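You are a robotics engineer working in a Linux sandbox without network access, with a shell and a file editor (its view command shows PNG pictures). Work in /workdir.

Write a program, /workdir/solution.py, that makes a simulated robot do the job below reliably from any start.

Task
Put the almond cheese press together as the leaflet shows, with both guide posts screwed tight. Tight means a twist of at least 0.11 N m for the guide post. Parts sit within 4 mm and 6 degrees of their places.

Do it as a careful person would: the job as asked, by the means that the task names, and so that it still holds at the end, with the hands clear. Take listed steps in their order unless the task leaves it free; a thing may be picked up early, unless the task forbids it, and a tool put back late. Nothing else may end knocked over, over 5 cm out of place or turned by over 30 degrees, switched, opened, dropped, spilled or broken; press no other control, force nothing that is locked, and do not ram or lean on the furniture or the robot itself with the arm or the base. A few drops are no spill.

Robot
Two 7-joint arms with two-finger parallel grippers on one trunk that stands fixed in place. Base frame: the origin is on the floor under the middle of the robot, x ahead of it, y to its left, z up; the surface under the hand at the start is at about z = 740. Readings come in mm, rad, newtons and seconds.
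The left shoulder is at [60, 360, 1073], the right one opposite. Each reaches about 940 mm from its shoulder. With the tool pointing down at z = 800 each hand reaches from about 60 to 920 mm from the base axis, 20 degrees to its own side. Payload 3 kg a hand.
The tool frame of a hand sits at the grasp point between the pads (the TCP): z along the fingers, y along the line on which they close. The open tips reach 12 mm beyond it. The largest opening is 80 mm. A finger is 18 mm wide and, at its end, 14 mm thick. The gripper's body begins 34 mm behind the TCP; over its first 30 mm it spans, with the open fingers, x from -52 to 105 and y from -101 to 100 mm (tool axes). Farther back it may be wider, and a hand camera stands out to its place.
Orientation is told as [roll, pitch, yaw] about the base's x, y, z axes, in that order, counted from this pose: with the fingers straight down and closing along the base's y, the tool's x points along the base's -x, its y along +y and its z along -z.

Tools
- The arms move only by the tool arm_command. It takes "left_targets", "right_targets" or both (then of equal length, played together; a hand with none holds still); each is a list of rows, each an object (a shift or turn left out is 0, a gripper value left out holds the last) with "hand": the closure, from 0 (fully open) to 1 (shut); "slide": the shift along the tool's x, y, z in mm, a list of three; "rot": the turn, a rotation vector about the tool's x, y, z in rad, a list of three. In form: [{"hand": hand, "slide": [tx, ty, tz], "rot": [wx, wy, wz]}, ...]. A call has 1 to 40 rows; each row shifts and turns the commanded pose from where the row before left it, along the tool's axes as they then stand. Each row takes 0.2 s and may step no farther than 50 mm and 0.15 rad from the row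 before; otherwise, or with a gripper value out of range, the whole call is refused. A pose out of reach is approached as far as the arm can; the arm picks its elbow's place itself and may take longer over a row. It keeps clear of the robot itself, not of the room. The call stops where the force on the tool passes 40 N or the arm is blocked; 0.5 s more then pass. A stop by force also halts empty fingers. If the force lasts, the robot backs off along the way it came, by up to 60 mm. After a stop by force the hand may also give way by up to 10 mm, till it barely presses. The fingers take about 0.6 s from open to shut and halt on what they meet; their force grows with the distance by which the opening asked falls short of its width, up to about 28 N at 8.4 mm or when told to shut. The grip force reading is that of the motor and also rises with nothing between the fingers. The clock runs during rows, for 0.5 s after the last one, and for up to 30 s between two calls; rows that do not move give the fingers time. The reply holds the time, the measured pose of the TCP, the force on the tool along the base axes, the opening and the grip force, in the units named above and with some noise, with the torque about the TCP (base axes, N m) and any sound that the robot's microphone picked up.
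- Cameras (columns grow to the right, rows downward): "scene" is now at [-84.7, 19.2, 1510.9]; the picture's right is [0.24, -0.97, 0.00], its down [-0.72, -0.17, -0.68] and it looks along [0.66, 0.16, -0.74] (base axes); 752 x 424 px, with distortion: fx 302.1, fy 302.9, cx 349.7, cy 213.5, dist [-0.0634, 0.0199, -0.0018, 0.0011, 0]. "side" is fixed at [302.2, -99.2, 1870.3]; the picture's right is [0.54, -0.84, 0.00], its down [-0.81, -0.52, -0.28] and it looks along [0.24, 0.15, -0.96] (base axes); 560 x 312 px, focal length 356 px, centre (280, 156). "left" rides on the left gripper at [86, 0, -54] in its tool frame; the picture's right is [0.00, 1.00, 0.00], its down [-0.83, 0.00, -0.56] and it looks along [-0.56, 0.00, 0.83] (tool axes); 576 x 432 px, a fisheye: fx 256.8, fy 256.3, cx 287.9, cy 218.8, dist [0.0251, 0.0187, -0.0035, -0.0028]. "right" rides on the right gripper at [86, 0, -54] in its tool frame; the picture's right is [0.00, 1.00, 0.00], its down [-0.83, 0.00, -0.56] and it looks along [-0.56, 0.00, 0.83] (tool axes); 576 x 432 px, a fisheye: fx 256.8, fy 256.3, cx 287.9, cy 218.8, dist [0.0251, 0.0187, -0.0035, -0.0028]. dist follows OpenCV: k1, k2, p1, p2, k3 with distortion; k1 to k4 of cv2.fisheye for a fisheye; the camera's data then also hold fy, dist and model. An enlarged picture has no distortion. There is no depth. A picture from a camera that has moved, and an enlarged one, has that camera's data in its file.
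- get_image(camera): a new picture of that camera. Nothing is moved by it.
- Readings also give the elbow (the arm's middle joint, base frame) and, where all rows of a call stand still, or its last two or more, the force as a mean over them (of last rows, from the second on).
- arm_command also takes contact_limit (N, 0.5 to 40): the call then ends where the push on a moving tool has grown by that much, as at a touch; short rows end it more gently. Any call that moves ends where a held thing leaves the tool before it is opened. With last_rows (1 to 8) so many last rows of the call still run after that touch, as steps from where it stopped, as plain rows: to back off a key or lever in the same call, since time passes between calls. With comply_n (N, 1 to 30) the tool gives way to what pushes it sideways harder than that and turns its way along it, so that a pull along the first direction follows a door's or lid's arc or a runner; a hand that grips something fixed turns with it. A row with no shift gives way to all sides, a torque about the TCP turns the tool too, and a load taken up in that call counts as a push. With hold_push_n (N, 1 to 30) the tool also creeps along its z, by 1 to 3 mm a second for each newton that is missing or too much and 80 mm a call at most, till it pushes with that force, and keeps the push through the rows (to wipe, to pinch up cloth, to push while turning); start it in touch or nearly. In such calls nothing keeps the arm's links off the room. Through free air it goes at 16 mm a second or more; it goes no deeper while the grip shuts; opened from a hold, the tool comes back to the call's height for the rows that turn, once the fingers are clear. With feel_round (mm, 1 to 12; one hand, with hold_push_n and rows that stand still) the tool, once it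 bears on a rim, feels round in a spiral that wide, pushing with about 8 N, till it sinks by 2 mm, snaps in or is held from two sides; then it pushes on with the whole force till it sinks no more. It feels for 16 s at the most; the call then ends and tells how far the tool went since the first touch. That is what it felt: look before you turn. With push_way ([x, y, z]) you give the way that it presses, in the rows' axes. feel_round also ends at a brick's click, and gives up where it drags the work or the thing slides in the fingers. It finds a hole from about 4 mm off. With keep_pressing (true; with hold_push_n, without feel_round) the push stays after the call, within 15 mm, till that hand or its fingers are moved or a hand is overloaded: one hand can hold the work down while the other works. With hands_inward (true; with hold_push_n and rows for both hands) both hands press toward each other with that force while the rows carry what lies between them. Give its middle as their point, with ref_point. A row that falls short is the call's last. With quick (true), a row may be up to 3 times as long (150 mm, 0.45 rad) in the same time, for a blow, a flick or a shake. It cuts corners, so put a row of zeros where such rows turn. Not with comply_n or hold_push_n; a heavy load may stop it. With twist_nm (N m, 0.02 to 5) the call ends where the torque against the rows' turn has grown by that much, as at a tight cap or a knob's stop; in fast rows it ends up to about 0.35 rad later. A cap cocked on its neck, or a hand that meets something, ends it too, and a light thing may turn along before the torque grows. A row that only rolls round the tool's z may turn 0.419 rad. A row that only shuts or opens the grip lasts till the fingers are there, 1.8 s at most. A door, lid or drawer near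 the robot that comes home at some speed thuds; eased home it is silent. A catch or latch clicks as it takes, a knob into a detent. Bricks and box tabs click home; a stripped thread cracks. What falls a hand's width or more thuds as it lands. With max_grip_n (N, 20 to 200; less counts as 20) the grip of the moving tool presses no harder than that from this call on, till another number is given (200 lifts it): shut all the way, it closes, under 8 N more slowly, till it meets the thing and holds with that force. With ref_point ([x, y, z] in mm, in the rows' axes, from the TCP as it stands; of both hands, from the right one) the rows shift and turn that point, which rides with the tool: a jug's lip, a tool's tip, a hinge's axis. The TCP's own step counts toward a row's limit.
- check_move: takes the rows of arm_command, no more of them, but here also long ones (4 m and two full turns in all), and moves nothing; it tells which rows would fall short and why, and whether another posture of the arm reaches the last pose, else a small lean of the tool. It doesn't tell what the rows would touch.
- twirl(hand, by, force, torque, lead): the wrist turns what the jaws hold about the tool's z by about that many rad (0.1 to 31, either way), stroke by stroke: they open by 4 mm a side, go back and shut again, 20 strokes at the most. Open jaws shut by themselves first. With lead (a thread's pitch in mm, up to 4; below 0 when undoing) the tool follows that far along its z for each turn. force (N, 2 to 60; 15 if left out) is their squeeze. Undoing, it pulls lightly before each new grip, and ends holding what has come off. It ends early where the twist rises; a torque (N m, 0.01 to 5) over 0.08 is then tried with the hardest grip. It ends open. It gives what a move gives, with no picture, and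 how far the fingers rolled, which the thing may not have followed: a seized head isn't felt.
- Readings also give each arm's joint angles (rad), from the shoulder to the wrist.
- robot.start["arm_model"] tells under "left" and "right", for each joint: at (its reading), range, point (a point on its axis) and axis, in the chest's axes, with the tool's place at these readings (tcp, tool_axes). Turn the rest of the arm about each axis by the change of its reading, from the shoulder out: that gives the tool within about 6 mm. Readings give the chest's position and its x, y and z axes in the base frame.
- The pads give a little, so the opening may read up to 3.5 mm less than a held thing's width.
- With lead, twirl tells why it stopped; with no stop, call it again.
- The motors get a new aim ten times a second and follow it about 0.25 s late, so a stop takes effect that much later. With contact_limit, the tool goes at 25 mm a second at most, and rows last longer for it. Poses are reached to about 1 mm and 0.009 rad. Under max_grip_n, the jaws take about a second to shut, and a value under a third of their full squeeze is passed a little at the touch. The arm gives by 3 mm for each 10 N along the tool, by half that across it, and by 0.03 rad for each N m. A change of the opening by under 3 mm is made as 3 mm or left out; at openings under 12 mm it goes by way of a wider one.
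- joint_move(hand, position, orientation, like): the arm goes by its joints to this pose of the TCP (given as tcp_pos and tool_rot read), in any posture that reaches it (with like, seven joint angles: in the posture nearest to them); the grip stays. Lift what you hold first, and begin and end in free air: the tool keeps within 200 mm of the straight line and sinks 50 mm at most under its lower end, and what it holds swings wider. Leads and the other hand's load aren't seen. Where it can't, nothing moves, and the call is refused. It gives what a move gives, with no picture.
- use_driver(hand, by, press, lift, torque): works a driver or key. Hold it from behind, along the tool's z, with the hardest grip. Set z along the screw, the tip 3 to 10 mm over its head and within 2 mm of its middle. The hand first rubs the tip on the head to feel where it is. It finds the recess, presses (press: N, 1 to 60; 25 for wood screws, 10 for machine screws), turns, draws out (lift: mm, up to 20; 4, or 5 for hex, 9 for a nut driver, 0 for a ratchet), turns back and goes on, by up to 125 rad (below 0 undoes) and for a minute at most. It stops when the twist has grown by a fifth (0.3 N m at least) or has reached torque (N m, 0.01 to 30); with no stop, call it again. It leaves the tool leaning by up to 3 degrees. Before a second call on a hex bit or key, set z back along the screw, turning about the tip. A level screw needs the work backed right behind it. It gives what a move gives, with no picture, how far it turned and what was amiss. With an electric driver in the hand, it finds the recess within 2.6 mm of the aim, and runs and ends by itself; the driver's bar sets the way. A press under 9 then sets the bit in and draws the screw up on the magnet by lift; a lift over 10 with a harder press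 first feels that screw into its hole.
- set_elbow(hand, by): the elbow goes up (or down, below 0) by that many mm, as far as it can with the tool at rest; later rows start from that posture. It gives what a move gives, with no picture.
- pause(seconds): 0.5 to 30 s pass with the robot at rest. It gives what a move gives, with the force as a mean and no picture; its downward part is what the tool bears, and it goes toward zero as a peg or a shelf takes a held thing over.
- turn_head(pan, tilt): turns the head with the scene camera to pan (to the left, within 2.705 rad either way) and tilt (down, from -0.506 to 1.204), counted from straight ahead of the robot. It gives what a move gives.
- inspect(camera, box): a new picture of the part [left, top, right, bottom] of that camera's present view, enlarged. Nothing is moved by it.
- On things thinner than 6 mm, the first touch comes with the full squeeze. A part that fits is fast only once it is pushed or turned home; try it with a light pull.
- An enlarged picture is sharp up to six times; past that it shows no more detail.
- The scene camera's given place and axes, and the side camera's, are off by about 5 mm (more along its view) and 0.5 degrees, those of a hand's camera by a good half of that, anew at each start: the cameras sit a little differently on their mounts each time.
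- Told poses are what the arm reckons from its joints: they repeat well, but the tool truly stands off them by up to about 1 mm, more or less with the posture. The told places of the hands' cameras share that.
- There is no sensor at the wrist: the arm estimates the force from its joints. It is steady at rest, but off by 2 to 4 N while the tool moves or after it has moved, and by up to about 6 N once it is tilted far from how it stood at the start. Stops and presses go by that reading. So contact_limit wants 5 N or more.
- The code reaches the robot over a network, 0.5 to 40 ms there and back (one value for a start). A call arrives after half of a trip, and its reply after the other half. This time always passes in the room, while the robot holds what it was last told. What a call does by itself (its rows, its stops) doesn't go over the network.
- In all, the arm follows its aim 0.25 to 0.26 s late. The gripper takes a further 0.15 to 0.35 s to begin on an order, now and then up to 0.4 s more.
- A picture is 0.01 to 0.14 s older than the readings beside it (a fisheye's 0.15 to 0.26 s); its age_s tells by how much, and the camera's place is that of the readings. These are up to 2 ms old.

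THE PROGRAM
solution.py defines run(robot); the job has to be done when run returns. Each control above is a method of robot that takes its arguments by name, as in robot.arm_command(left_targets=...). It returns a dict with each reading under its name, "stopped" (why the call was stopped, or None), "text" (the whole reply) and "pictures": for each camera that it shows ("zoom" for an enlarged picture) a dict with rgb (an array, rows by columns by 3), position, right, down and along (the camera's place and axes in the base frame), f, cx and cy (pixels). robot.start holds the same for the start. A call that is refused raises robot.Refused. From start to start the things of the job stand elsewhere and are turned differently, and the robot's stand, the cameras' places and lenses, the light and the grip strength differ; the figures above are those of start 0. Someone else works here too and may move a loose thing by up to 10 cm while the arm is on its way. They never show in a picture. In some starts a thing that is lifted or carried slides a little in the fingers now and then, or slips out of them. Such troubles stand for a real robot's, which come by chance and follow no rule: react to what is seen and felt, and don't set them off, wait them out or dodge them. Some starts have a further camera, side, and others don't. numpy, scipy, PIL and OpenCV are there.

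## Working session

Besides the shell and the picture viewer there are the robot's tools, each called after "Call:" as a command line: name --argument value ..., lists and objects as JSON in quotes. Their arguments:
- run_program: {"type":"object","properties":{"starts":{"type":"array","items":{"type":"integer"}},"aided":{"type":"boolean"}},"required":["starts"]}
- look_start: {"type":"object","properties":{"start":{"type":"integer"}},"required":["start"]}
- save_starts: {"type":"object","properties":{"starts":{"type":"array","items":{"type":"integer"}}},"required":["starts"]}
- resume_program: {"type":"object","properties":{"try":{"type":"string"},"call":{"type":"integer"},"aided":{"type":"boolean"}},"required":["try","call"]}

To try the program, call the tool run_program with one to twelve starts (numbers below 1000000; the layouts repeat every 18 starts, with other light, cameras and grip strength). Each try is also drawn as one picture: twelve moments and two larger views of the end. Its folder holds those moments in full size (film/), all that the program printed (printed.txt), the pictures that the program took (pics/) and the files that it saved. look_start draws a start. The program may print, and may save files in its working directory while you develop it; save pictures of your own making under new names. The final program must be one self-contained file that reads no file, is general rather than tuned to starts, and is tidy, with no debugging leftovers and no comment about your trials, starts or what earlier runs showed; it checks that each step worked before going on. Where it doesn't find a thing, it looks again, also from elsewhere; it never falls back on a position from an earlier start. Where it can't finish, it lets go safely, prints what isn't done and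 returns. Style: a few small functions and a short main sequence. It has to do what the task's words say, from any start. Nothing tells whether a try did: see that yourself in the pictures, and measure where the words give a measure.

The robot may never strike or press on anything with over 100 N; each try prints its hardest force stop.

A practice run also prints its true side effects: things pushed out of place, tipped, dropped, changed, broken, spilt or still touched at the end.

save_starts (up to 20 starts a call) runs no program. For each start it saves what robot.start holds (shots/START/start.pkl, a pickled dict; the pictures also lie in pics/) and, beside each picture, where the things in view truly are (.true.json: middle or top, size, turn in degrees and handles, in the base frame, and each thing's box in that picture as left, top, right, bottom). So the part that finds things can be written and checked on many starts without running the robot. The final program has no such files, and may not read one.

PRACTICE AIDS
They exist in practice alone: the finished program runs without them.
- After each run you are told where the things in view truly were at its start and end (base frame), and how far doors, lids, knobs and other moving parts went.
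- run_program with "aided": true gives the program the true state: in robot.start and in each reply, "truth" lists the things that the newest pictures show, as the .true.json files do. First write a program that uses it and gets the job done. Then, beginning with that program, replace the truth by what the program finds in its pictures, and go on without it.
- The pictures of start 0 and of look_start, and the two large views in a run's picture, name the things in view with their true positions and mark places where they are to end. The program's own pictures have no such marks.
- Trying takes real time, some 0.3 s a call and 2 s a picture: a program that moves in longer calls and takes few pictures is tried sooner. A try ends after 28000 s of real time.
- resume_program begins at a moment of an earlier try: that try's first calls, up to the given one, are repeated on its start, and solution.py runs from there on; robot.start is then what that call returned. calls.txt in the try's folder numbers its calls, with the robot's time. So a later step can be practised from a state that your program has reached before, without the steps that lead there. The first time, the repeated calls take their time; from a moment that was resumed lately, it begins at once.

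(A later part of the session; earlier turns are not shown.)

```bash
cd /workdir/dev; cat c_find.py d_arm.py
```

```text
# ---------------------------------------------------------------- finding things

COUNT = {"base": 1, "leaflet": 1, "board": 1, "bar": 1, "stand": 1, "post": 2, "tray": 1,
         "mould": 2, "follower": 2, "weight": 2}
ROUND = ("post", "mould", "follower", "weight")
REVERSIBLE = ("weight", "bar")
# Bounds on (brightness, redness), both counted from the table's green.
WOOD, PALE = ((-0.7, 0.42), (1.5, 1.2)), ((-0.4, 0.11), (2.0, 0.42))
COLOURS = {"leaflet": PALE, "tray": PALE, "mould": PALE,
           "follower": ((-1.5, 0.38), (0.2, 1.2)), "weight": ((-2.0, 0.06), (-0.1, 0.42))}
AREA = np.array(list(itertools.product(np.arange(260, 1021, 5.0), np.arange(-500, 701, 5.0), [0.0])))


def tint(view):
    """Brightness and redness of each pixel, counted from the table's green."""
    uv = view.pixels(AREA[::13] + [0, 0, TABLE])
    seen = sample(view.colour, uv[view.contains(uv), None])[:, 0]
    seen = seen[seen[:, 0] > 3.6]
    green = np.median(seen[seen[:, 1] <= np.percentile(seen[:, 1], 50)], axis=0)
    return (view.colour - green)[..., :2]


def colouring(view, kind):
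    low, high = COLOURS.get(kind, WOOD)
    colour = tint(view)
    return ((colour > low) & (colour < high)).all(2)


def silhouettes(view, things):
    mask = np.zeros(view.colour.shape[:2], np.uint8)
    for thing in things:
        for s in thing.solids:
            uv = view.pixels(carry(thing.T, skin(s))).clip(-3000, 3000)
            cv2.fillConvexPoly(mask, cv2.convexHull(np.int32(uv.round())), 1)
    return mask


def guesses(view, model, known):
    """Rough poses in which a model may lie about, from its colour and its edges: (score, pose)."""
    coloured = cv2.blur(np.float32(colouring(view, model.kind) & (silhouettes(view, known) == 0)), (5, 5))
    turns = range(-110, -69, 2) if model.kind == "leaflet" else [0] if model.kind in ROUND else range(0, 180, 4)
    for yaw in np.radians(turns):
        points, cells = carry(pose(yaw=yaw), model.core()), AREA
        for probes, share in ((points.mean(0, keepdims=True), 0.2), (points[::5], 0.4), (points, 0.55)):
            if len(cells):
                cells = cells[sample(coloured, view.pixels(cells[:, None] + probes)).mean(1) > share]
        patches = (cells[:, :2] // 70) @ [100, 1]
        for patch in np.unique(patches):
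            near = cells[patches == patch]
            middle = near.mean(0)
            rim, _, normals = view.edges([model.at(pose(*middle, yaw) @ model.T)])
            if len(rim) > 20:
                keep = slice(None, None, 1 + len(rim) // 120)
                scores = view.agreement(view.pixels(rim[keep] + (near - middle)[:, None]), normals[keep],
                                        2.0 / view.pixel_size(middle + model.T[:3, 3]))
                yield scores.max(), pose(*near[scores.argmax()], yaw) @ model.T


def settle(view, things, others, reach=6.0, turn=0.05):
    """The level move that fits resting things to the picture."""
    frame = pose(*things[0].T[:3, 3])
    step = max(1.5, reach / 20)
    turning = len(things) > 1 or things[0].kind not in ROUND or lean(things[0].T) > 0.1
    grid = grid_of((reach, step), (reach, step), 0, 0, 0, turning and (turn, min(turn, step / 100)))
    rough = search([view], things, frame, grid, others, step)
    fine = refine([view], shifted(things, rough), rough @ frame, [3, 3, 1, 0, 0, 0.03 * turning],
                  others, (1.5 * step, 1.2, 0.7))[0]
    return lifted(fine @ rough, -fine[2, 3])


def in_sight(view, things, others):
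    """The share of the things' edges that nothing else hides."""
    return len(view.edges(things, others, 0.01)[0]) / max(1, len(edges(things, view.eye)[0]))


def likeness(view, things, others):
    """How well the picture shows the things, from about 0 (not at all) to 1."""
    _, uv, normals = view.edges(things, others)
    share = in_sight(view, things, others)
    return view.agreement(uv[None], normals, 0.7)[0] * share ** 0.3 if share > 0.2 else 0.0


def follow(view, things, others, reach, turn=0.05):
    """The move to where the picture shows the resting things, or None if it doesn't show them."""
    move = settle(view, things, others, reach, turn)
    return move if likeness(view, shifted(things, move), others) > 0.35 else None


def overlap(a, b):
    return a.distance(b.core()).min() < -3 or b.distance(a.core()).min() < -3


def confirm(candidates, known):
    """Those of the candidates (view, thing) that the pictures bear out, fitted, the best first."""
    fits, found = [], []
    for view, thing in candidates:
        thing = thing.at(settle(view, [thing], known) @ thing.T)
        fits.append((likeness(view, [thing], known), thing))
    for score, thing in sorted(fits, key=lambda fit: -fit[0]):
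        if score > 0.42 and not any(overlap(thing, other) for other in known + found):
            found.append(thing)
    return found


def detect(views, kind, known):
    """The things of a kind that stand on the table and are not among the known ones."""
    rest = pose(z=TABLE + 2, roll=np.radians(60)) if kind == "leaflet" else pose(z=TABLE)
    candidates = []
    for view in views:
        best = []
        for _, T in sorted(guesses(view, Thing(kind, rest), known), key=lambda guess: -guess[0]):
            if len(best) < 5 and all(norm((T - other)[:2] * [150, 0, 150, 1]) > 14 for other in best):
                best.append(T)
        candidates += [(view, Thing(kind, T)) for T in best]
    return confirm(candidates, known)


def attitudes(kind):
    """The ways in which a fallen part may be turned: (roll, pitch, yaw) in degrees."""
    yaws = np.arange(0, 360, 5)
    if kind in ROUND:
        return np.array(list(itertools.product([0], np.arange(0, 181, 7.5), yaws)))
    return np.array(list(itertools.product(np.arange(0, 181, 22.5), np.arange(-45, 46, 7.5), yaws)))


def sketches(views, kind, place, known, bare):
    """Rough poses, of all sorts, in which a part would fill the unexplained patches of its colour."""
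    cells = np.stack(np.mgrid[-240:241:5, -240:241:5, -20:241:5], -1) + np.r_[place, TABLE]
    filled = np.zeros(cells.shape[:3], np.float32)
    for view in views:
        coloured = colouring(view, kind)
        evidence = np.where(silhouettes(view, known), 0.3 * coloured, 2.0 * coloured - 1)
        filled += sample(np.float32(evidence), view.pixels(cells.reshape(-1, cells.shape[2], 3))).reshape(filled.shape)
    beyond = Delaunay(bare[:, :2]).find_simplex(cells[:, :, :1, :2]) < 0
    filled[(cells[..., 2] <= TABLE) | beyond] = -len(views)
    starts = np.argsort(uniform_filter(filled, 3), axis=None)[-1000:]
    core = Thing(kind, np.eye(4)).core()
    middle, strides, best = core.mean(0), np.array(filled.strides) // filled.itemsize, {}
    for angles in attitudes(kind):
        T = pose(0, 0, 0, *np.radians(angles[::-1])) @ pose(*-middle)
        scores = filled.take(starts[:, None] + np.int32(np.round(carry(T, core) / 5)) @ strides, mode="wrap").mean(1)
        score = scores.max() + 0.1 * (angles[:2] % 90 == 0).all()
        sort = tuple(np.round(2 * T[:3, 2]))
        if sort not in best or score > best[sort][0]:
            best[sort] = score, pose(*cells.reshape(-1, 3)[starts[scores.argmax()]]) @ T
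    return [Thing(kind, T) for _, T in sorted(best.values(), key=lambda fit: -fit[0])[:40]]


def polish(views, thing, others, step):
    """A thing fitted to the pictures in all six degrees of freedom, from some steps off."""
    squares = ((thing.core() - thing.middle) @ thing.T[:3, :3]) ** 2
    unit = np.r_[1, 1, 1, 1 / np.sqrt(squares.sum(1, keepdims=True) - squares).mean(0)]
    scatter = np.random.default_rng(0).normal(size=(1500, 6)) * unit
    for size in (step, step / 2):
        frame = pose(*thing.middle - thing.T[:3, 3]) @ thing.T
        thing = thing.at(search(views, [thing], frame, size * scatter, others, size) @ thing.T)
    return thing.at(refine(views, [thing], frame, 2 * step * unit, others, (step, step / 2))[0] @ thing.T)


def evidence(views, thing, others):
    """How much speaks for a pose: how well its edges show, how many they are, and that it rests on something."""
    gap = thing.bottom() - TABLE
    rests = -10 < gap and min([gap] + [other.distance(thing.surface()).min() for other in others]) < 12
    shown = sum(likeness(view, [thing], others) * len(view.edges([thing], others)[0]) ** 0.5 for view in views)
    return shown if rests else shown / 2


def upended(thing):
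    height = thing.solids[0].high if thing.kind == "board" else max(s.high for s in thing.solids)
    return thing.at(thing.T @ pose(z=height, roll=np.pi))


def wrong_way_up(views, mould, others):
    """Whether the pictures belie which end of a mould is open: its mouth is shaded unevenly, its floor evenly."""
    disc, votes = np.vstack([outline(rod(diameter, 0, 0))[0] for diameter in (20, 36, 50)]) + [0, 0, 55], 0
    for view, (sign, end) in itertools.product(views, ((1, mould), (-1, upended(mould)))):
        points, ray = carry(end.T, disc), view.eye - end.middle
        seen = ~np.any([t.hides(points, view.eye, 2) for t in view.blockers + others], axis=0)
        seen &= view.contains(view.pixels(points))
        if ray @ end.T[:3, 2] > 0.3 * norm(ray) and seen.mean() > 0.5:
            votes += sign * np.sign(0.1 - sample(view.colour, view.pixels(points[seen, None]))[..., 0].std())
    return votes > 0


def righted(thing):
    """The thing with its frame as upright as its symmetry allows, and level or on the table if it nearly is."""
    T = thing.T
    if thing.kind in REVERSIBLE and T[2, 2] < 0:
        T = upended(thing).T
    if thing.kind in ROUND:
        T = pose(*T[:3, 3], np.arctan2(T[1, 2], T[0, 2]), lean(T))
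    if lean(T) < 0.06:
        T = pose(*T[:3, 3], heading(T))
    gap = thing.at(T).bottom() - TABLE
    return thing.at(lifted(T, -gap) if gap < 3 else T)


def locate(views, kind, place, known, bare, clues):
    """The part that lies near a place in whatever pose, even on other things, or None."""
    known = [t for t in known if t.distance(np.r_[place, TABLE][None]) < 350]
    things = sketches(views, kind, place, known, bare) + clues
    for step, keep in ((5, 7), (3, 2), (1.5, 1)):
        things = sorted((polish(views, t, known, step) for t in things), key=lambda t: -evidence(views, t, known))
        things = things[:keep] + [upended(t) for t in things[:keep]]
    if np.mean([likeness(view, things[:1], known) for view in views]) < 0.35:
        return None
    best, reverse = things
    return righted(reverse if kind == "mould" and wrong_way_up(views, best, known) else best)


def chart(views, known):
    """The cells of bare table, and points that fill whatever else stands on it."""
    cells = AREA[(AREA[:, :2] % 10 == 0).all(1)] + [0, 0, TABLE]
    columns = cells[:, None] + np.arange(0, 131, 10)[:, None] * [0, 0, 1]
    bare, odd = np.zeros(len(cells), bool), np.zeros(columns.shape[:2], bool)
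    for view in views:
        colour, uv = tint(view), view.pixels(columns)
        green = cv2.medianBlur(np.uint8((np.abs(colour[..., 1]) < 0.11) & (colour[..., 0] < 0.6)), 5)
        explained = cv2.dilate(silhouettes(view, known), np.ones((11, 11)))
        bare |= sample(np.float32(green), uv)[:, 0] > 0.5
        odd |= sample(np.float32((green | explained) == 0), uv) > 0.5
    top = Delaunay(cells[bare, :2])
    inside = np.all([top.find_simplex(cells[:, :2] + d) >= 0 for d in ((20, 0), (-20, 0), (0, -20))], axis=0)
    return cells[bare], columns[np.logical_and.accumulate(odd, axis=1) & inside[:, None]]


# ---------------------------------------------------------------- one arm

# A hand pose has z up and the camera toward -x when the fingers point down; FLIP gives the tool frame.
FLIP = np.diag([-1.0, 1.0, -1.0, 1.0])
PALM = [Prism(48, 204, 34, 145), Prism(24, 34, 47, 85, 1.0, 40)]
BODY = PALM + [Prism(34, 24, 52, 87, 1.0, -89), Prism(50, 10, 70, 100, 1.0, -50), rod(92, 100, 260)]


def fingers(opening):
    return [Prism(18, thick, low, high, 1.0, 0.0, side * (opening + thick) / 2)
            for side in (-1, 1) for thick, low, high in ((14, -12, 9), (20, 9, 16), (27, 16, 34))]


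class Arm:
    def __init__(self, robot, side):
        self.robot, self.side, self.sign = robot, side, 1 if side == "left" else -1
        self.shoulder = np.array([60, 360 * self.sign, 1073])
        self.home = pose(330, 710 * self.sign, 1100, 0.6 * self.sign)
        self.load = self.hold = self.way = self.posture = None
        self.target, self.failures = self.home, []
        self.read(robot.start)
        self.lens = robot.start["pictures"][side]
        self.mount = inv(self.T) @ camera_pose(self.lens)

    def read(self, reply):
        self.T = pose(*reply[self.side + "_tcp_pos"], *reply[self.side + "_tool_rot"][::-1])
        self.opening, self.force = reply[self.side + "_grip_width"], norm(reply[self.side + "_contact_force"])
        self.joints = reply[self.side + "_joint angles"]
        if self.load:
            self.load.T = self.T @ self.hold
        return reply

    def call(self, control, **arguments):
        """Use one of the robot's controls; returns what stopped or hindered it, or None."""
        try:
            reply = self.read(getattr(self.robot, control)(**arguments))
        except self.robot.Refused as refusal:
            raise Trouble(f"the {self.side} arm refused: {refusal}") from None
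        return reply["stopped"] or next((line for line in reply["text"].splitlines() if "leant on" in line), None)

    def command(self, rows, **options):
        for k in range(0, len(rows), 40):
            stopped = self.call("arm_command", **{self.side + "_targets": rows[k:k + 40]}, **options)
            if stopped:
                return stopped
        return None

    def wrist(self, T):
        """Where the wrist lies, in the hand's axes, with the hand at T."""
        toward = carry(inv(T), self.shoulder)[:2]
        return np.r_[88 * toward / norm(toward), 207]

    def roll(self, T):
        """How far the last joint is from the middle of its range, with the hand at T."""
        x, y, _ = self.wrist(T)
        return wrap(np.arctan2(y, -x) + self.sign * np.pi / 4)

    def stretch(self, T):
        return norm(carry(T, self.wrist(T)) - self.shoulder)

    def bend(self, T):
        """How far the hand at T is bent from the forearm with the elbow up: (sideways, inward)."""
        x, y, z = carry(T, self.wrist(T)) - self.shoulder
        span = norm([x, y, z])
        dip = np.arccos(min(1, (span ** 2 + 47600) / (786 * span))) + 0.21 - np.arcsin(z / span)
        return T[:3, 2] @ pose(yaw=np.arctan2(y, x), pitch=dip)[:3, 1:3]

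    def strain(self, T):
        """About how many mm the pose T lies outside the arm's easy reach."""
        stretch, (sideways, inward) = self.stretch(T), self.bend(T)
        across = norm(carry(T, self.wrist(T)) - self.shoulder * [1, -1, 1])
        return max(0, 280 - T[0, 3], 290 - stretch, stretch - 706, 330 - across, 100 * (abs(self.roll(T)) - 2.6),
                   100 * ((0.12 if abs(sideways) > 0.1 else -0.3) - inward))

    def reaches(self, T):
        return self.strain(T) == 0

    def path(self, start, goal, step, turn=0.13):
        """Poses along the straight line, turning the way that keeps the last joint in its range."""
        ends = []
        for T in (start, goal):
            roll, pitch, yaw = Rotation.from_matrix(T[:3, :3]).as_euler("xyz")
            x, y, _ = T[:3, 3] - self.shoulder
            expected = np.arctan2(y, x) - self.sign * np.pi / 4 + self.roll(T)
            ends.append(np.r_[T[:3, 3], expected + wrap(yaw - expected), pitch, roll])
        change = ends[1] - ends[0]
        count = int(max(norm(change[:3]) / step, norm(change[3:]) / turn)) + 1
        return [pose(*p) for p in np.linspace(*ends, count + 1)]

    def go(self, goal, step, **options):
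        """One straight move; rows count in tenths of a mm and a degree, so each makes up for the last."""
        rows, aim = [], self.T @ FLIP
        for T in self.path(self.T, goal, step)[1:]:
            change = inv(aim) @ T @ FLIP
            slide = change[:3, 3].round(1)
            turn = np.radians(Rotation.from_matrix(change[:3, :3]).as_rotvec(degrees=True).round(1))
            rows.append({"slide": slide.tolist(), "rot": turn.tolist()})
            aim = aim @ twist(np.r_[slide, turn])
        return self.command(rows, **options)

    def move(self, goal, within=3.0):
        """Move through free air till the hand is that near to the goal."""
        for _ in range(4):
            off = inv(goal) @ self.T
            if norm(off[:3, 3]) + 100 * Rotation.from_matrix(off[:3, :3]).magnitude() < within:
                return
            stopped = self.go(goal, 35.0)
            if stopped or self.force > 18:
                raise Trouble(f"the {self.side} hand was stopped: {stopped or 'something is in the way'}")
        if norm(goal[:3, 3] - self.T[:3, 3]) > 3:
            raise Trouble(f"the {self.side} hand fell short")

    def unwind(self):
        """At home: return to the first posture there, as the shoulder's joints drift with every round trip."""
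        self.posture = self.posture or self.joints
        if abs(self.joints[0] - self.posture[0]) > 0.2:
            self.call("joint_move", hand=self.side, position=self.home[:3, 3].tolist(),
                      orientation=[0.0, 0.0, float(heading(self.home))], like=self.posture)

    def lower(self, goal):
        """Go down gently to the goal or to a touch."""
        self.go(goal, 3.0, contact_limit=7)

    def press(self, **options):
        """Bear straight down for a moment or, with feel_round, while circling till the load sinks in."""
        self.command([{}] * 10, hold_push_n=11, push_way=(-(self.T @ FLIP)[2, :3]).tolist(), **options)

    def aim(self, T):
        """The pose that brings the load's foot to T with the hand turned as it now is."""
        return pose(*(T - self.T @ self.hold)[:3, 3]) @ self.T

    def holds(self):
        """Whether the fingers are as far apart as the grasp is wide."""
        return self.opening > 1.2 and abs(self.opening - self.way.grasp.width) < 4.5

    def grip(self, opening):
        self.command([{"hand": float(np.clip(1 - opening / 80, 0, 1))}])

    def look(self, things=(), margin=16):
        """A picture from the hand's camera, enlarged on the things if there are any."""
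        self.command([{}])
        if things:
            uv = pixels(self.lens, self.T @ self.mount, np.vstack([t.surface() for t in things]))
            box = np.r_[uv.min(0) - margin, uv.max(0) + margin].clip([90, 10, 110, 30], [466, 390, 486, 410])
            pic = self.robot.inspect(camera=self.side, box=[int(b) for b in box])["pictures"]["zoom"]
        else:
            pic = self.robot.get_image(camera=self.side)["pictures"][self.side]
        return View(pic, self.T @ self.mount, [Thing("hand", self.T @ pose(z=5), PALM),
                                               Thing("hand", self.T, fingers(self.opening + 5))])
```

```bash
cd /workdir/dev; cat e_cell.py f_plan.py
```

```text
# ---------------------------------------------------------------- the work place

class Cell:
    """The robot and what it knows of the table."""

    def __init__(self, robot):
        self.robot = robot
        self.arms = [Arm(robot, "left"), Arm(robot, "right")]
        self.press, self.loose, self.clues = [], [], []
        self.bare = self.clutter = np.zeros((0, 3))
        self.correction, self.surveyed = np.eye(4), False

    def others(self, *things):
        return [t for t in self.press + self.loose if t not in things]

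    def obstacles(self, *without):
        return np.vstack([self.clutter] + [t.surface() for t in self.others(*without)])

    def lose(self, part, *poses):
        """Forget where a part is, and keep as clues where it was and may be."""
        (self.loose if part in self.loose else self.press).remove(part)
        self.clues += [part.at(T) for T in (part.T, *poses)]


def clearance(thing, points):
    """How far a thing is from the points and from the table."""
    near = points[norm(points[:, :2] - thing.xy, axis=1) < 280]
    return thing.distance(near).min(initial=thing.bottom() - TABLE)


def body(arm, T):
    """The hand at T with the wrist and the forearm's housing, which stands out toward the other arm."""
    x, y, _ = arm.wrist(T)
    side = -0.9 * arm.sign
    return Thing("hand", T, BODY + [Prism(130, 130, 140, 280, 65.0, x, y),
                                    Prism(116, 116, 150, 265, 58.0, x + side * y, y - side * x)])


def routes(arm, goal):
    """Ways up, across and down to the goal, the lowest first: direct, by a detour, or turning with a level hand."""
    for height in np.arange(min(arm.T[2, 3], goal[2, 3]), 1151, 15):
        first, last = (lifted(T, max(0, height - T[2, 3])) for T in (arm.T, goal))
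        detours = [[]]
        if arm.load:
            x, y = (goal - arm.T)[:2, 3]
            middle = np.array_split(arm.path(first, last, 25.0), 2)[1][0]
            detours += [[pose(*bow * np.array([-y, x]) / (norm([x, y]) + 1)) @ middle] for bow in (-130, 130)]
            detours += [[pose(-170) @ last], [pose(-170) @ first]]
        if max(lean(first), lean(last)) > 0.1:
            detours.append([pose(520, 150 * arm.sign, T[2, 3], heading(T)) for T in (first, last)])
        for detour in detours:
            yield [first, *detour, last]


def best_route(arm, goal, points):
    """The first clear route within easy reach, or else the clear one that strains the arm least."""
    def clear(T):
        moving = [body(arm, T), Thing("hand", T, fingers(arm.opening))]
        if arm.load:
            moving.append(arm.load.at(T @ arm.hold))
        return all(clearance(thing, points) > 20 for thing in moving)

    strained = []
    for stops in routes(arm, goal):
        poses = [T for a, b in zip(stops, stops[1:]) for T in arm.path(a, b, 25.0, 0.2)]
        strain = max(map(arm.strain, poses))
        if strain > 0:
            strained.append((strain, stops, poses))
        elif all(map(clear, poses)):
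            return stops
    for _, stops, poses in sorted(strained, key=lambda route: route[0]):
        if all(map(clear, poses)):
            return stops
    raise Trouble(f"the {arm.side} hand has no free way")


def travel(cell, arm, goal):
    """Go to the goal no higher than the hand and its load need to stay clear, the other arm aside."""
    for other in cell.arms:
        if other is not arm and goal is not arm.home:
            park(cell, other)
    arm.target = goal
    for T in (*best_route(arm, goal, cell.obstacles(arm.load)), goal):
        arm.move(T)


def park(cell, arm):
    if norm(arm.T[:3, 3] - arm.home[:3, 3]) > 20:
        travel(cell, arm, arm.home)
        arm.unwind()


def scene_views(cell):
    """With the arms aside: the head's whole picture and two enlarged halves of the table."""
    for arm in cell.arms:
        park(cell, arm)
    whole = cell.robot.get_image(camera="scene")["pictures"]["scene"]
    pics = [whole]
    for span in ((-470, 180), (0, 640)):
        uv = pixels(whole, camera_pose(whole), np.array([[x, y, z] for x, z in ((300, 740), (980, 840)) for y in span]))
        box = np.r_[uv.min(0), uv.max(0)].clip(0, whole["rgb"].shape[1::-1] * 2)
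        pics.append(cell.robot.inspect(camera="scene", box=[int(b) for b in box])["pictures"]["zoom"])
    return [View(pic, camera_pose(pic) @ cell.correction) for pic in pics]


def look_round(cell, arm, thing):
    """Pictures of a thing from several sides and heights, as far as the hand reaches."""
    x, y = thing.xy - arm.shoulder[:2]
    shifts, views = sorted(itertools.product(range(-240, 151, 30), range(-90, 91, 30)), key=norm), []
    for turn, height in ((0, 1080), (-1.5, 990), (-0.7, 1040), (0, 990), (0.7, 1040), (1.5, 990)):
        for shift in shifts:
            T = pose(*thing.xy, height, np.arctan2(y, x)) @ pose(*shift, yaw=turn) @ pose(-150)
            if arm.reaches(T):
                travel(cell, arm, T)
                views.append(arm.look([thing]))
                break
    if not views:
        raise Trouble(f"the {arm.side} camera cannot get near")
    return views


def align_pads(arm):
    """Shift a hand's camera so that it shows the finger pads where they are."""
    arm.grip(80)
    view = arm.look()
    view.blockers = []
    middle = arm.opening / 2 + 5.1
    pads = [Thing("pads", arm.T, [Prism(19.1, 8.4, -10, 4, 0.3, 0.0, y) for y in (-middle, middle)])]
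    rough = search([view], pads, arm.T, grid_of((12, 1.5), (12, 1.5), (12, 1.5), 0, 0, 0))
    fine, _, quality = refine([view], shifted(pads, rough), arm.T, [2, 2, 2, 0, 0, 0], [], (1.5, 1.0, 0.7))
    if quality < 0.5:
        raise Trouble(f"the {arm.side} camera does not show the finger pads")
    arm.mount = inv(fine @ rough @ arm.T) @ view.T


def align(views, base, sigma, mount, pivot=np.eye(4)):
    """Fit the base and a camera's mount together: first to where each view alone shows it, then to the edges."""
    points = base.core()
    seen = [view.pixels(carry(settle(view, [base], [], 40, 0.06), points)) for view in views]

    def gaps(x):
        moved, fix = carry(about(base.T, x[:6] * sigma), points), about(pivot, x[6:] * mount)
        return np.r_[x, np.ravel([pixels(v.pic, v.T @ fix, moved) - uv for v, uv in zip(views, seen)]) / 10]

    x = least_squares(gaps, np.zeros(12), loss="soft_l1", f_scale=0.5).x
    base.T, rough = base.T @ twist(x[:6] * sigma), about(pivot, x[6:] * mount)
    views = [corrected(v, rough) for v in views]
    move, fix, quality = refine(views, [base], base.T, sigma, [], (3, 2, 1.2, 0.7), mount, pivot)
    if quality < 0.5:
        raise Trouble("the pictures of the base do not agree")
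    base.T = move @ base.T
    return rough @ fix


def find_base(cell, views):
    """Find the base in the head's pictures, or else from above with a hand."""
    found = detect(views, "base", [])
    for arm in cell.arms:
        if not found:
            travel(cell, arm, pose(520, 150 * arm.sign, 1100))
            found = detect([arm.look()], "base", [])
    if not found:
        raise Trouble("the base is not to be seen")
    return found[0]


def calibrate(cell):
    """Find the base, and from it how the three cameras truly sit."""
    for arm in cell.arms:
        arm.move(lifted(arm.T, max(0, 1080 - arm.T[2, 3])))
        arm.move(arm.home)
        arm.unwind()
        align_pads(arm)
    cell.robot.turn_head(pan=0.12, tilt=0.82)
    _, *halves = scene_views(cell)
    base = find_base(cell, halves)
    for arm in cell.arms[::-1]:
        views = look_round(cell, arm, base.at(base.T @ np.diag([1.3, 1.6, 1, 1])))
        arm.mount = arm.mount @ align(views, base, [30, 30, 0, 0, 0, 0.05], [0] * 3 + [0.007] * 3, inv(arm.mount))
    view = max(halves, key=lambda v: in_sight(v, [base], []))
    cell.correction = cell.correction @ align([view], base, [0] * 6, [5, 5, 10] + [0.01] * 3)
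    cell.press = [base]


def move_press(cell, move):
    for thing in cell.press:
        thing.T = move @ thing.T


def find_press(cell, views):
    """Follow the press, which may have been pushed aside."""
    view = max(views, key=lambda v: in_sight(v, cell.press, []))
    wide = settle(view, cell.press, [], 120, 0.6)
    moves = [settle(view, shifted(cell.press, move), [], 9, 0.06) @ move for move in (np.eye(4), wide)]
    score, move = max(((likeness(view, shifted(cell.press, m), []), m) for m in moves), key=lambda fit: fit[0])
    if score < 0.3:
        raise Trouble("the press is not to be seen")
    move_press(cell, move)


def hunt(cell, kind):
    """Look from close by for a part that may lie in any way, first where it was last."""
    clues = [t for t in cell.clues if t.kind == kind]
    last = (clues + cell.press)[0].xy
    places = [np.array(p) for p in itertools.product((450, 750), (-280, -20, 240, 500))]
    for place in [last] + sorted(places, key=lambda p: norm(p - last)):
        arm = min(cell.arms, key=lambda a: norm(a.shoulder[:2] - place))
        views = look_round(cell, arm, Thing("area", pose(*place, TABLE), [rod(380, 0, 60)]))
        part = locate(views, kind, place, cell.others(), cell.bare, clues)
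        if part:
            return part
    raise Trouble(f"a {kind} is nowhere to be seen")


def survey(cell):
    """Find the press and all loose things anew: with the head, and what that misses with the hands."""
    whole, *halves = scene_views(cell)
    find_press(cell, halves)
    known = list(cell.press)
    for kind, count in COUNT.items():
        count -= sum(t.kind == kind for t in known)
        views = [whole] if kind == "leaflet" else halves
        hints = [t for t in cell.loose if t.kind == kind]
        if kind == "post":
            hints += [Thing(kind, t.T @ pose(x, 0, 14)) for t in known if t.kind == "stand" for x in (-32, 32)]
        found = confirm(itertools.product(views, hints), known)
        if len(found) < count:
            doubtful = any(t.kind == kind for t in cell.clues)
            (cell.clues if doubtful else found).extend(detect(views, kind, known + found))
        known += found[:count]
    cell.loose = known[len(cell.press):]
    cell.bare, cell.clutter = chart(halves, known)
    for kind in HOLDS:
        while sum(t.kind == kind for t in cell.others()) < COUNT[kind]:
            cell.loose.append(hunt(cell, kind))
            cell.bare, cell.clutter = chart(halves, cell.others())
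    cell.clues, cell.surveyed = [], True


# ---------------------------------------------------------------- planning

HOVER = 60.0
SPARE = 14.0
ENVELOPE = Prism(222, 80, 26, 195, 20.0)
Grasp = namedtuple("Grasp", "T width cost fitting")
SHUT = [Grasp(pose(pitch=pitch), -SPARE, 0, False) for pitch in (0, -0.3, 0.3, -0.6)]
# Where the fingers may take a part: (x, y, z, yaw) in its frame, its width there, a cost,
# and how far the hand may lean when it fits the part that way (None: only to set it aside).
HOLDS = {
    "post": [((0, 0, 143, 0), 20, 0, 0.0)] + [((0, 0, z, 0), 20, 3, None) for z in (35, 85)],
    "tray": [((0, y, 22, 0), 2.5, 0, 0.3) for y in (-38.7, 38.7)],
    "mould": [((0, 0, 42, 0), 58, 0, 0.3), ((0, 0, 13, 0), 58, 3, None)],
    "follower": [((0, 0, 70, 0), 24, 0, 0.3), ((0, 0, 40, 0), 24, 3, None), ((0, 0, 6, 0), 49, 6, None)],
    "board": [((x, 0, 16, 0), 52, abs(x) / 30, 0.3) for x in (-24, -12, 0, 12, 24)]
    + [((48, 0, 33, yaw), 10, 1, None) for yaw in np.radians([-120, -105, -90, -75, -60, 60, 75, 90, 105, 120])],
    "weight": [((0, 0, 19, 0), 54, 0, 0.3)],
    "bar": [((0, 0, 16, 0), 30, 0, 0.3)] + [((x, 0, 16, 0), 30, abs(x) / 30, None) for x in (-60, -30, 30, 60)],
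}
# The slant at which a tall part lies on its side.
LYING = {"post": np.pi / 2, "mould": np.pi / 2, "follower": 1.765}


@lru_cache(None)
def grasps(kind):
    """All grasps of a part, the best first; a tall one can be taken at any slant, and by the finger tips."""
    points = Thing(kind, np.eye(4)).surface()
    slants, backs = (range(-20, 21), (0, 5, 10)) if kind in LYING else (range(-2, 6), (0, 3))
    options = [Grasp(pose(*place, pitch) @ pose(z=back), width, cost + 3 * abs(pitch) + back / 3,
                     most is not None and abs(pitch) <= most and not back)
               for place, width, cost, most in HOLDS[kind] for pitch in 0.15 * np.array(slants) for back in backs]
    return sorted((g for g in options if Thing("hand", g.T, BODY).distance(points).min() > 4), key=lambda g: g.cost)


def stance(arm, T, grasp, points, turnable):
    """The best way to hold a part at T by the grasp: (cost, the part's pose turned to suit)."""
    best = np.inf, None
    for yaw in np.radians(np.arange(0, 360, 15 if turnable else 180)):
        hand = T @ pose(yaw=yaw) @ grasp.T
        cost = (2 * lean(hand) + 20 * max(0, lean(hand) - 0.85)
                + 0.1 * arm.roll(hand) ** 2 + max(0, arm.stretch(hand) - 680) / 25)
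        if cost < best[0] and lean(hand) < 1.0 and arm.reaches(hand) and arm.reaches(lifted(hand, HOVER)):
            tips = Thing("hand", hand, fingers(min(80, grasp.width + SPARE)))
            room, tip_room = clearance(body(arm, hand), points), clearance(tips, points)
            cost += max(0, 25 - room) / 8 + max(0, 12 - tip_room) / 8 + max(0, 4.5 - tip_room)
            cost += 3 * sum(norm((hand - failed)[:2] @ [0, 30, 0, 1]) < 10 for failed in arm.failures) ** 2
            if cost < best[0] and room > 5 and tip_room > 2:
                best = cost, T @ pose(yaw=yaw)
    return best


Plan = namedtuple("Plan", "cost arm grasp start end")


def plan(cell, part, start, ends, into_press, later=False):
    """The best way for one hand to carry a part from start to one of the ends (cost, pose), or None.

    With later, the part is to be taken when the press has grown to its full height.
    """
    points, best = cell.obstacles(part), Plan(np.inf, None, None, None, None)
    crowd = np.vstack([points, carry(cell.press[0].T, skin(ENVELOPE))]) if later else points
    for grasp, arm in itertools.product(grasps(part.kind), cell.arms):
        if grasp.cost > best.cost or into_press and not grasp.fitting:
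            continue
        taking, first = stance(arm, start, grasp, crowd, part.kind in ROUND)
        for extra, end in ends:
            if grasp.cost + taking + extra < best.cost:
                putting, last = stance(arm, end, grasp, points, part.kind in ROUND)
                if grasp.cost + taking + extra + putting < best.cost:
                    best = Plan(grasp.cost + taking + extra + putting, arm, grasp, first, last)
    return best if best.arm else None


def free_spots(cell, part, slant=0.0):
    """Places on the bare table, between the arms, where the part could stand or lie: (cost, pose)."""
    taken, bare = cKDTree(cell.obstacles(part)[:, :2]), cKDTree(cell.bare[:, :2])
    yaws = (60, 135, 225, 300) if slant else (0,) if part.kind in ROUND else range(0, 180, 30)
    spots = []
    for x, y, yaw in itertools.product(range(350, 651, 25), range(-200, 351, 25), np.radians(yaws)):
        thing = part.at(pose(x, y, 0, yaw, slant))
        foot = thing.surface()[:, :2]
        room = taken.query(foot)[0].min()
        if room > 25 and np.mean(bare.query(foot)[0] < 10) > 0.5 and foot[:, 0].min() > 310:
            cost = max(0, 70 - room) / 15 + norm([x - 500, y - 50]) / 300 + abs(np.cos(yaw)) / 3
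            spots.append((cost, lifted(thing.T, TABLE - thing.bottom())))
    best = []
    for cost, T in sorted(spots, key=lambda spot: spot[0]):
        if len(best) < 16 and all(norm((T - other)[:2] * [60, 0, 60, 1]) > 70 for _, other in best):
            best.append((cost, T))
    return best


def staging(cell, part, slot):
    """Spots for a part on its way to a slot: first those where it stands ready, then those to stand it up from."""
    ready = [(cost + way.cost, T) for cost, T in free_spots(cell, part)
             if (way := plan(cell, part, T, [(0, slot)], True, later=True))]
    yield ready
    if part.kind in LYING:
        yield [(cost + way.cost, T) for cost, T in free_spots(cell, part, LYING[part.kind])
               if (way := plan(cell, part, T, ready[:3], False))]


def hindrances(cell, part, goals):
    """The loose parts that keep the hands from taking a part to one of the goals, the nearest first."""
    gaps = {t: t.distance(part.surface()).min() for t in cell.loose if t is not part and t.kind in HOLDS}
    near, cleared = sorted((t for t in gaps if gaps[t] < 110), key=gaps.get), copy.copy(cell)
    cleared.loose = [t for t in cell.loose if t not in near]
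    return near if plan(cleared, part, part.T, goals, False) else []


# A push starts with the shut fingers at the origin of its frame and runs along the frame's x.
Push = namedtuple("Push", "cost frame stroke outcome")


def tippings(cell, part):
    """The pushes that lay a flat part from its edge onto its foot."""
    height, thickness = part.solids[0].width, part.solids[0].high
    for side in (-1, 1) if part.kind in REVERSIBLE else (-1,):
        x, y, _ = side * part.T[:3, 2]
        frame = pose(*(part.T @ pose(z=thickness / 2))[:2, 3], TABLE, np.arctan2(y, x))
        fallen = part.at(frame @ pose((thickness + height) / 2, yaw=np.pi / 2))
        yield Push(max(0, 20 - fallen.distance(cell.obstacles(part)).min()),
                   frame @ pose(-thickness / 2 - 20, 0, height + 4), 17 + height / 2, fallen.T)


def shoves(cell, part, goals):
    """The pushes that slide a part over the table to where a hand can take it to one of the goals."""
    points = cell.obstacles(part)
    for yaw, length in itertools.product(np.radians(range(0, 360, 30)), (30, 45, 60, 120, 210)):
        frame = pose(*part.middle[:2], TABLE, yaw)
        x, y, _ = carry(inv(frame), part.surface()).T
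        poses = [pose(*step * frame[:3, 0]) @ part.T for step in range(15, length + 1, 15)]
        if part.bottom() < TABLE + 3 and all(part.at(T).distance(points).min() > 2 for T in poses):
            if way := plan(cell, part, poses[-1], goals, False):
                behind = frame @ pose(x[abs(y) < 20].min() - 18, 0, 18)
                yield Push(way.cost + length / 40, behind, length + 6, poses[-1])
```

```bash
cd /workdir/dev; cp ../solution.py final_036.py; md5sum ../solution.py; grep -n "truth\|open(\|pickle\|imwrite" ../solution.py
```

```text
fb0175494cfa338de35e132132cc8258  ../solution.py
```

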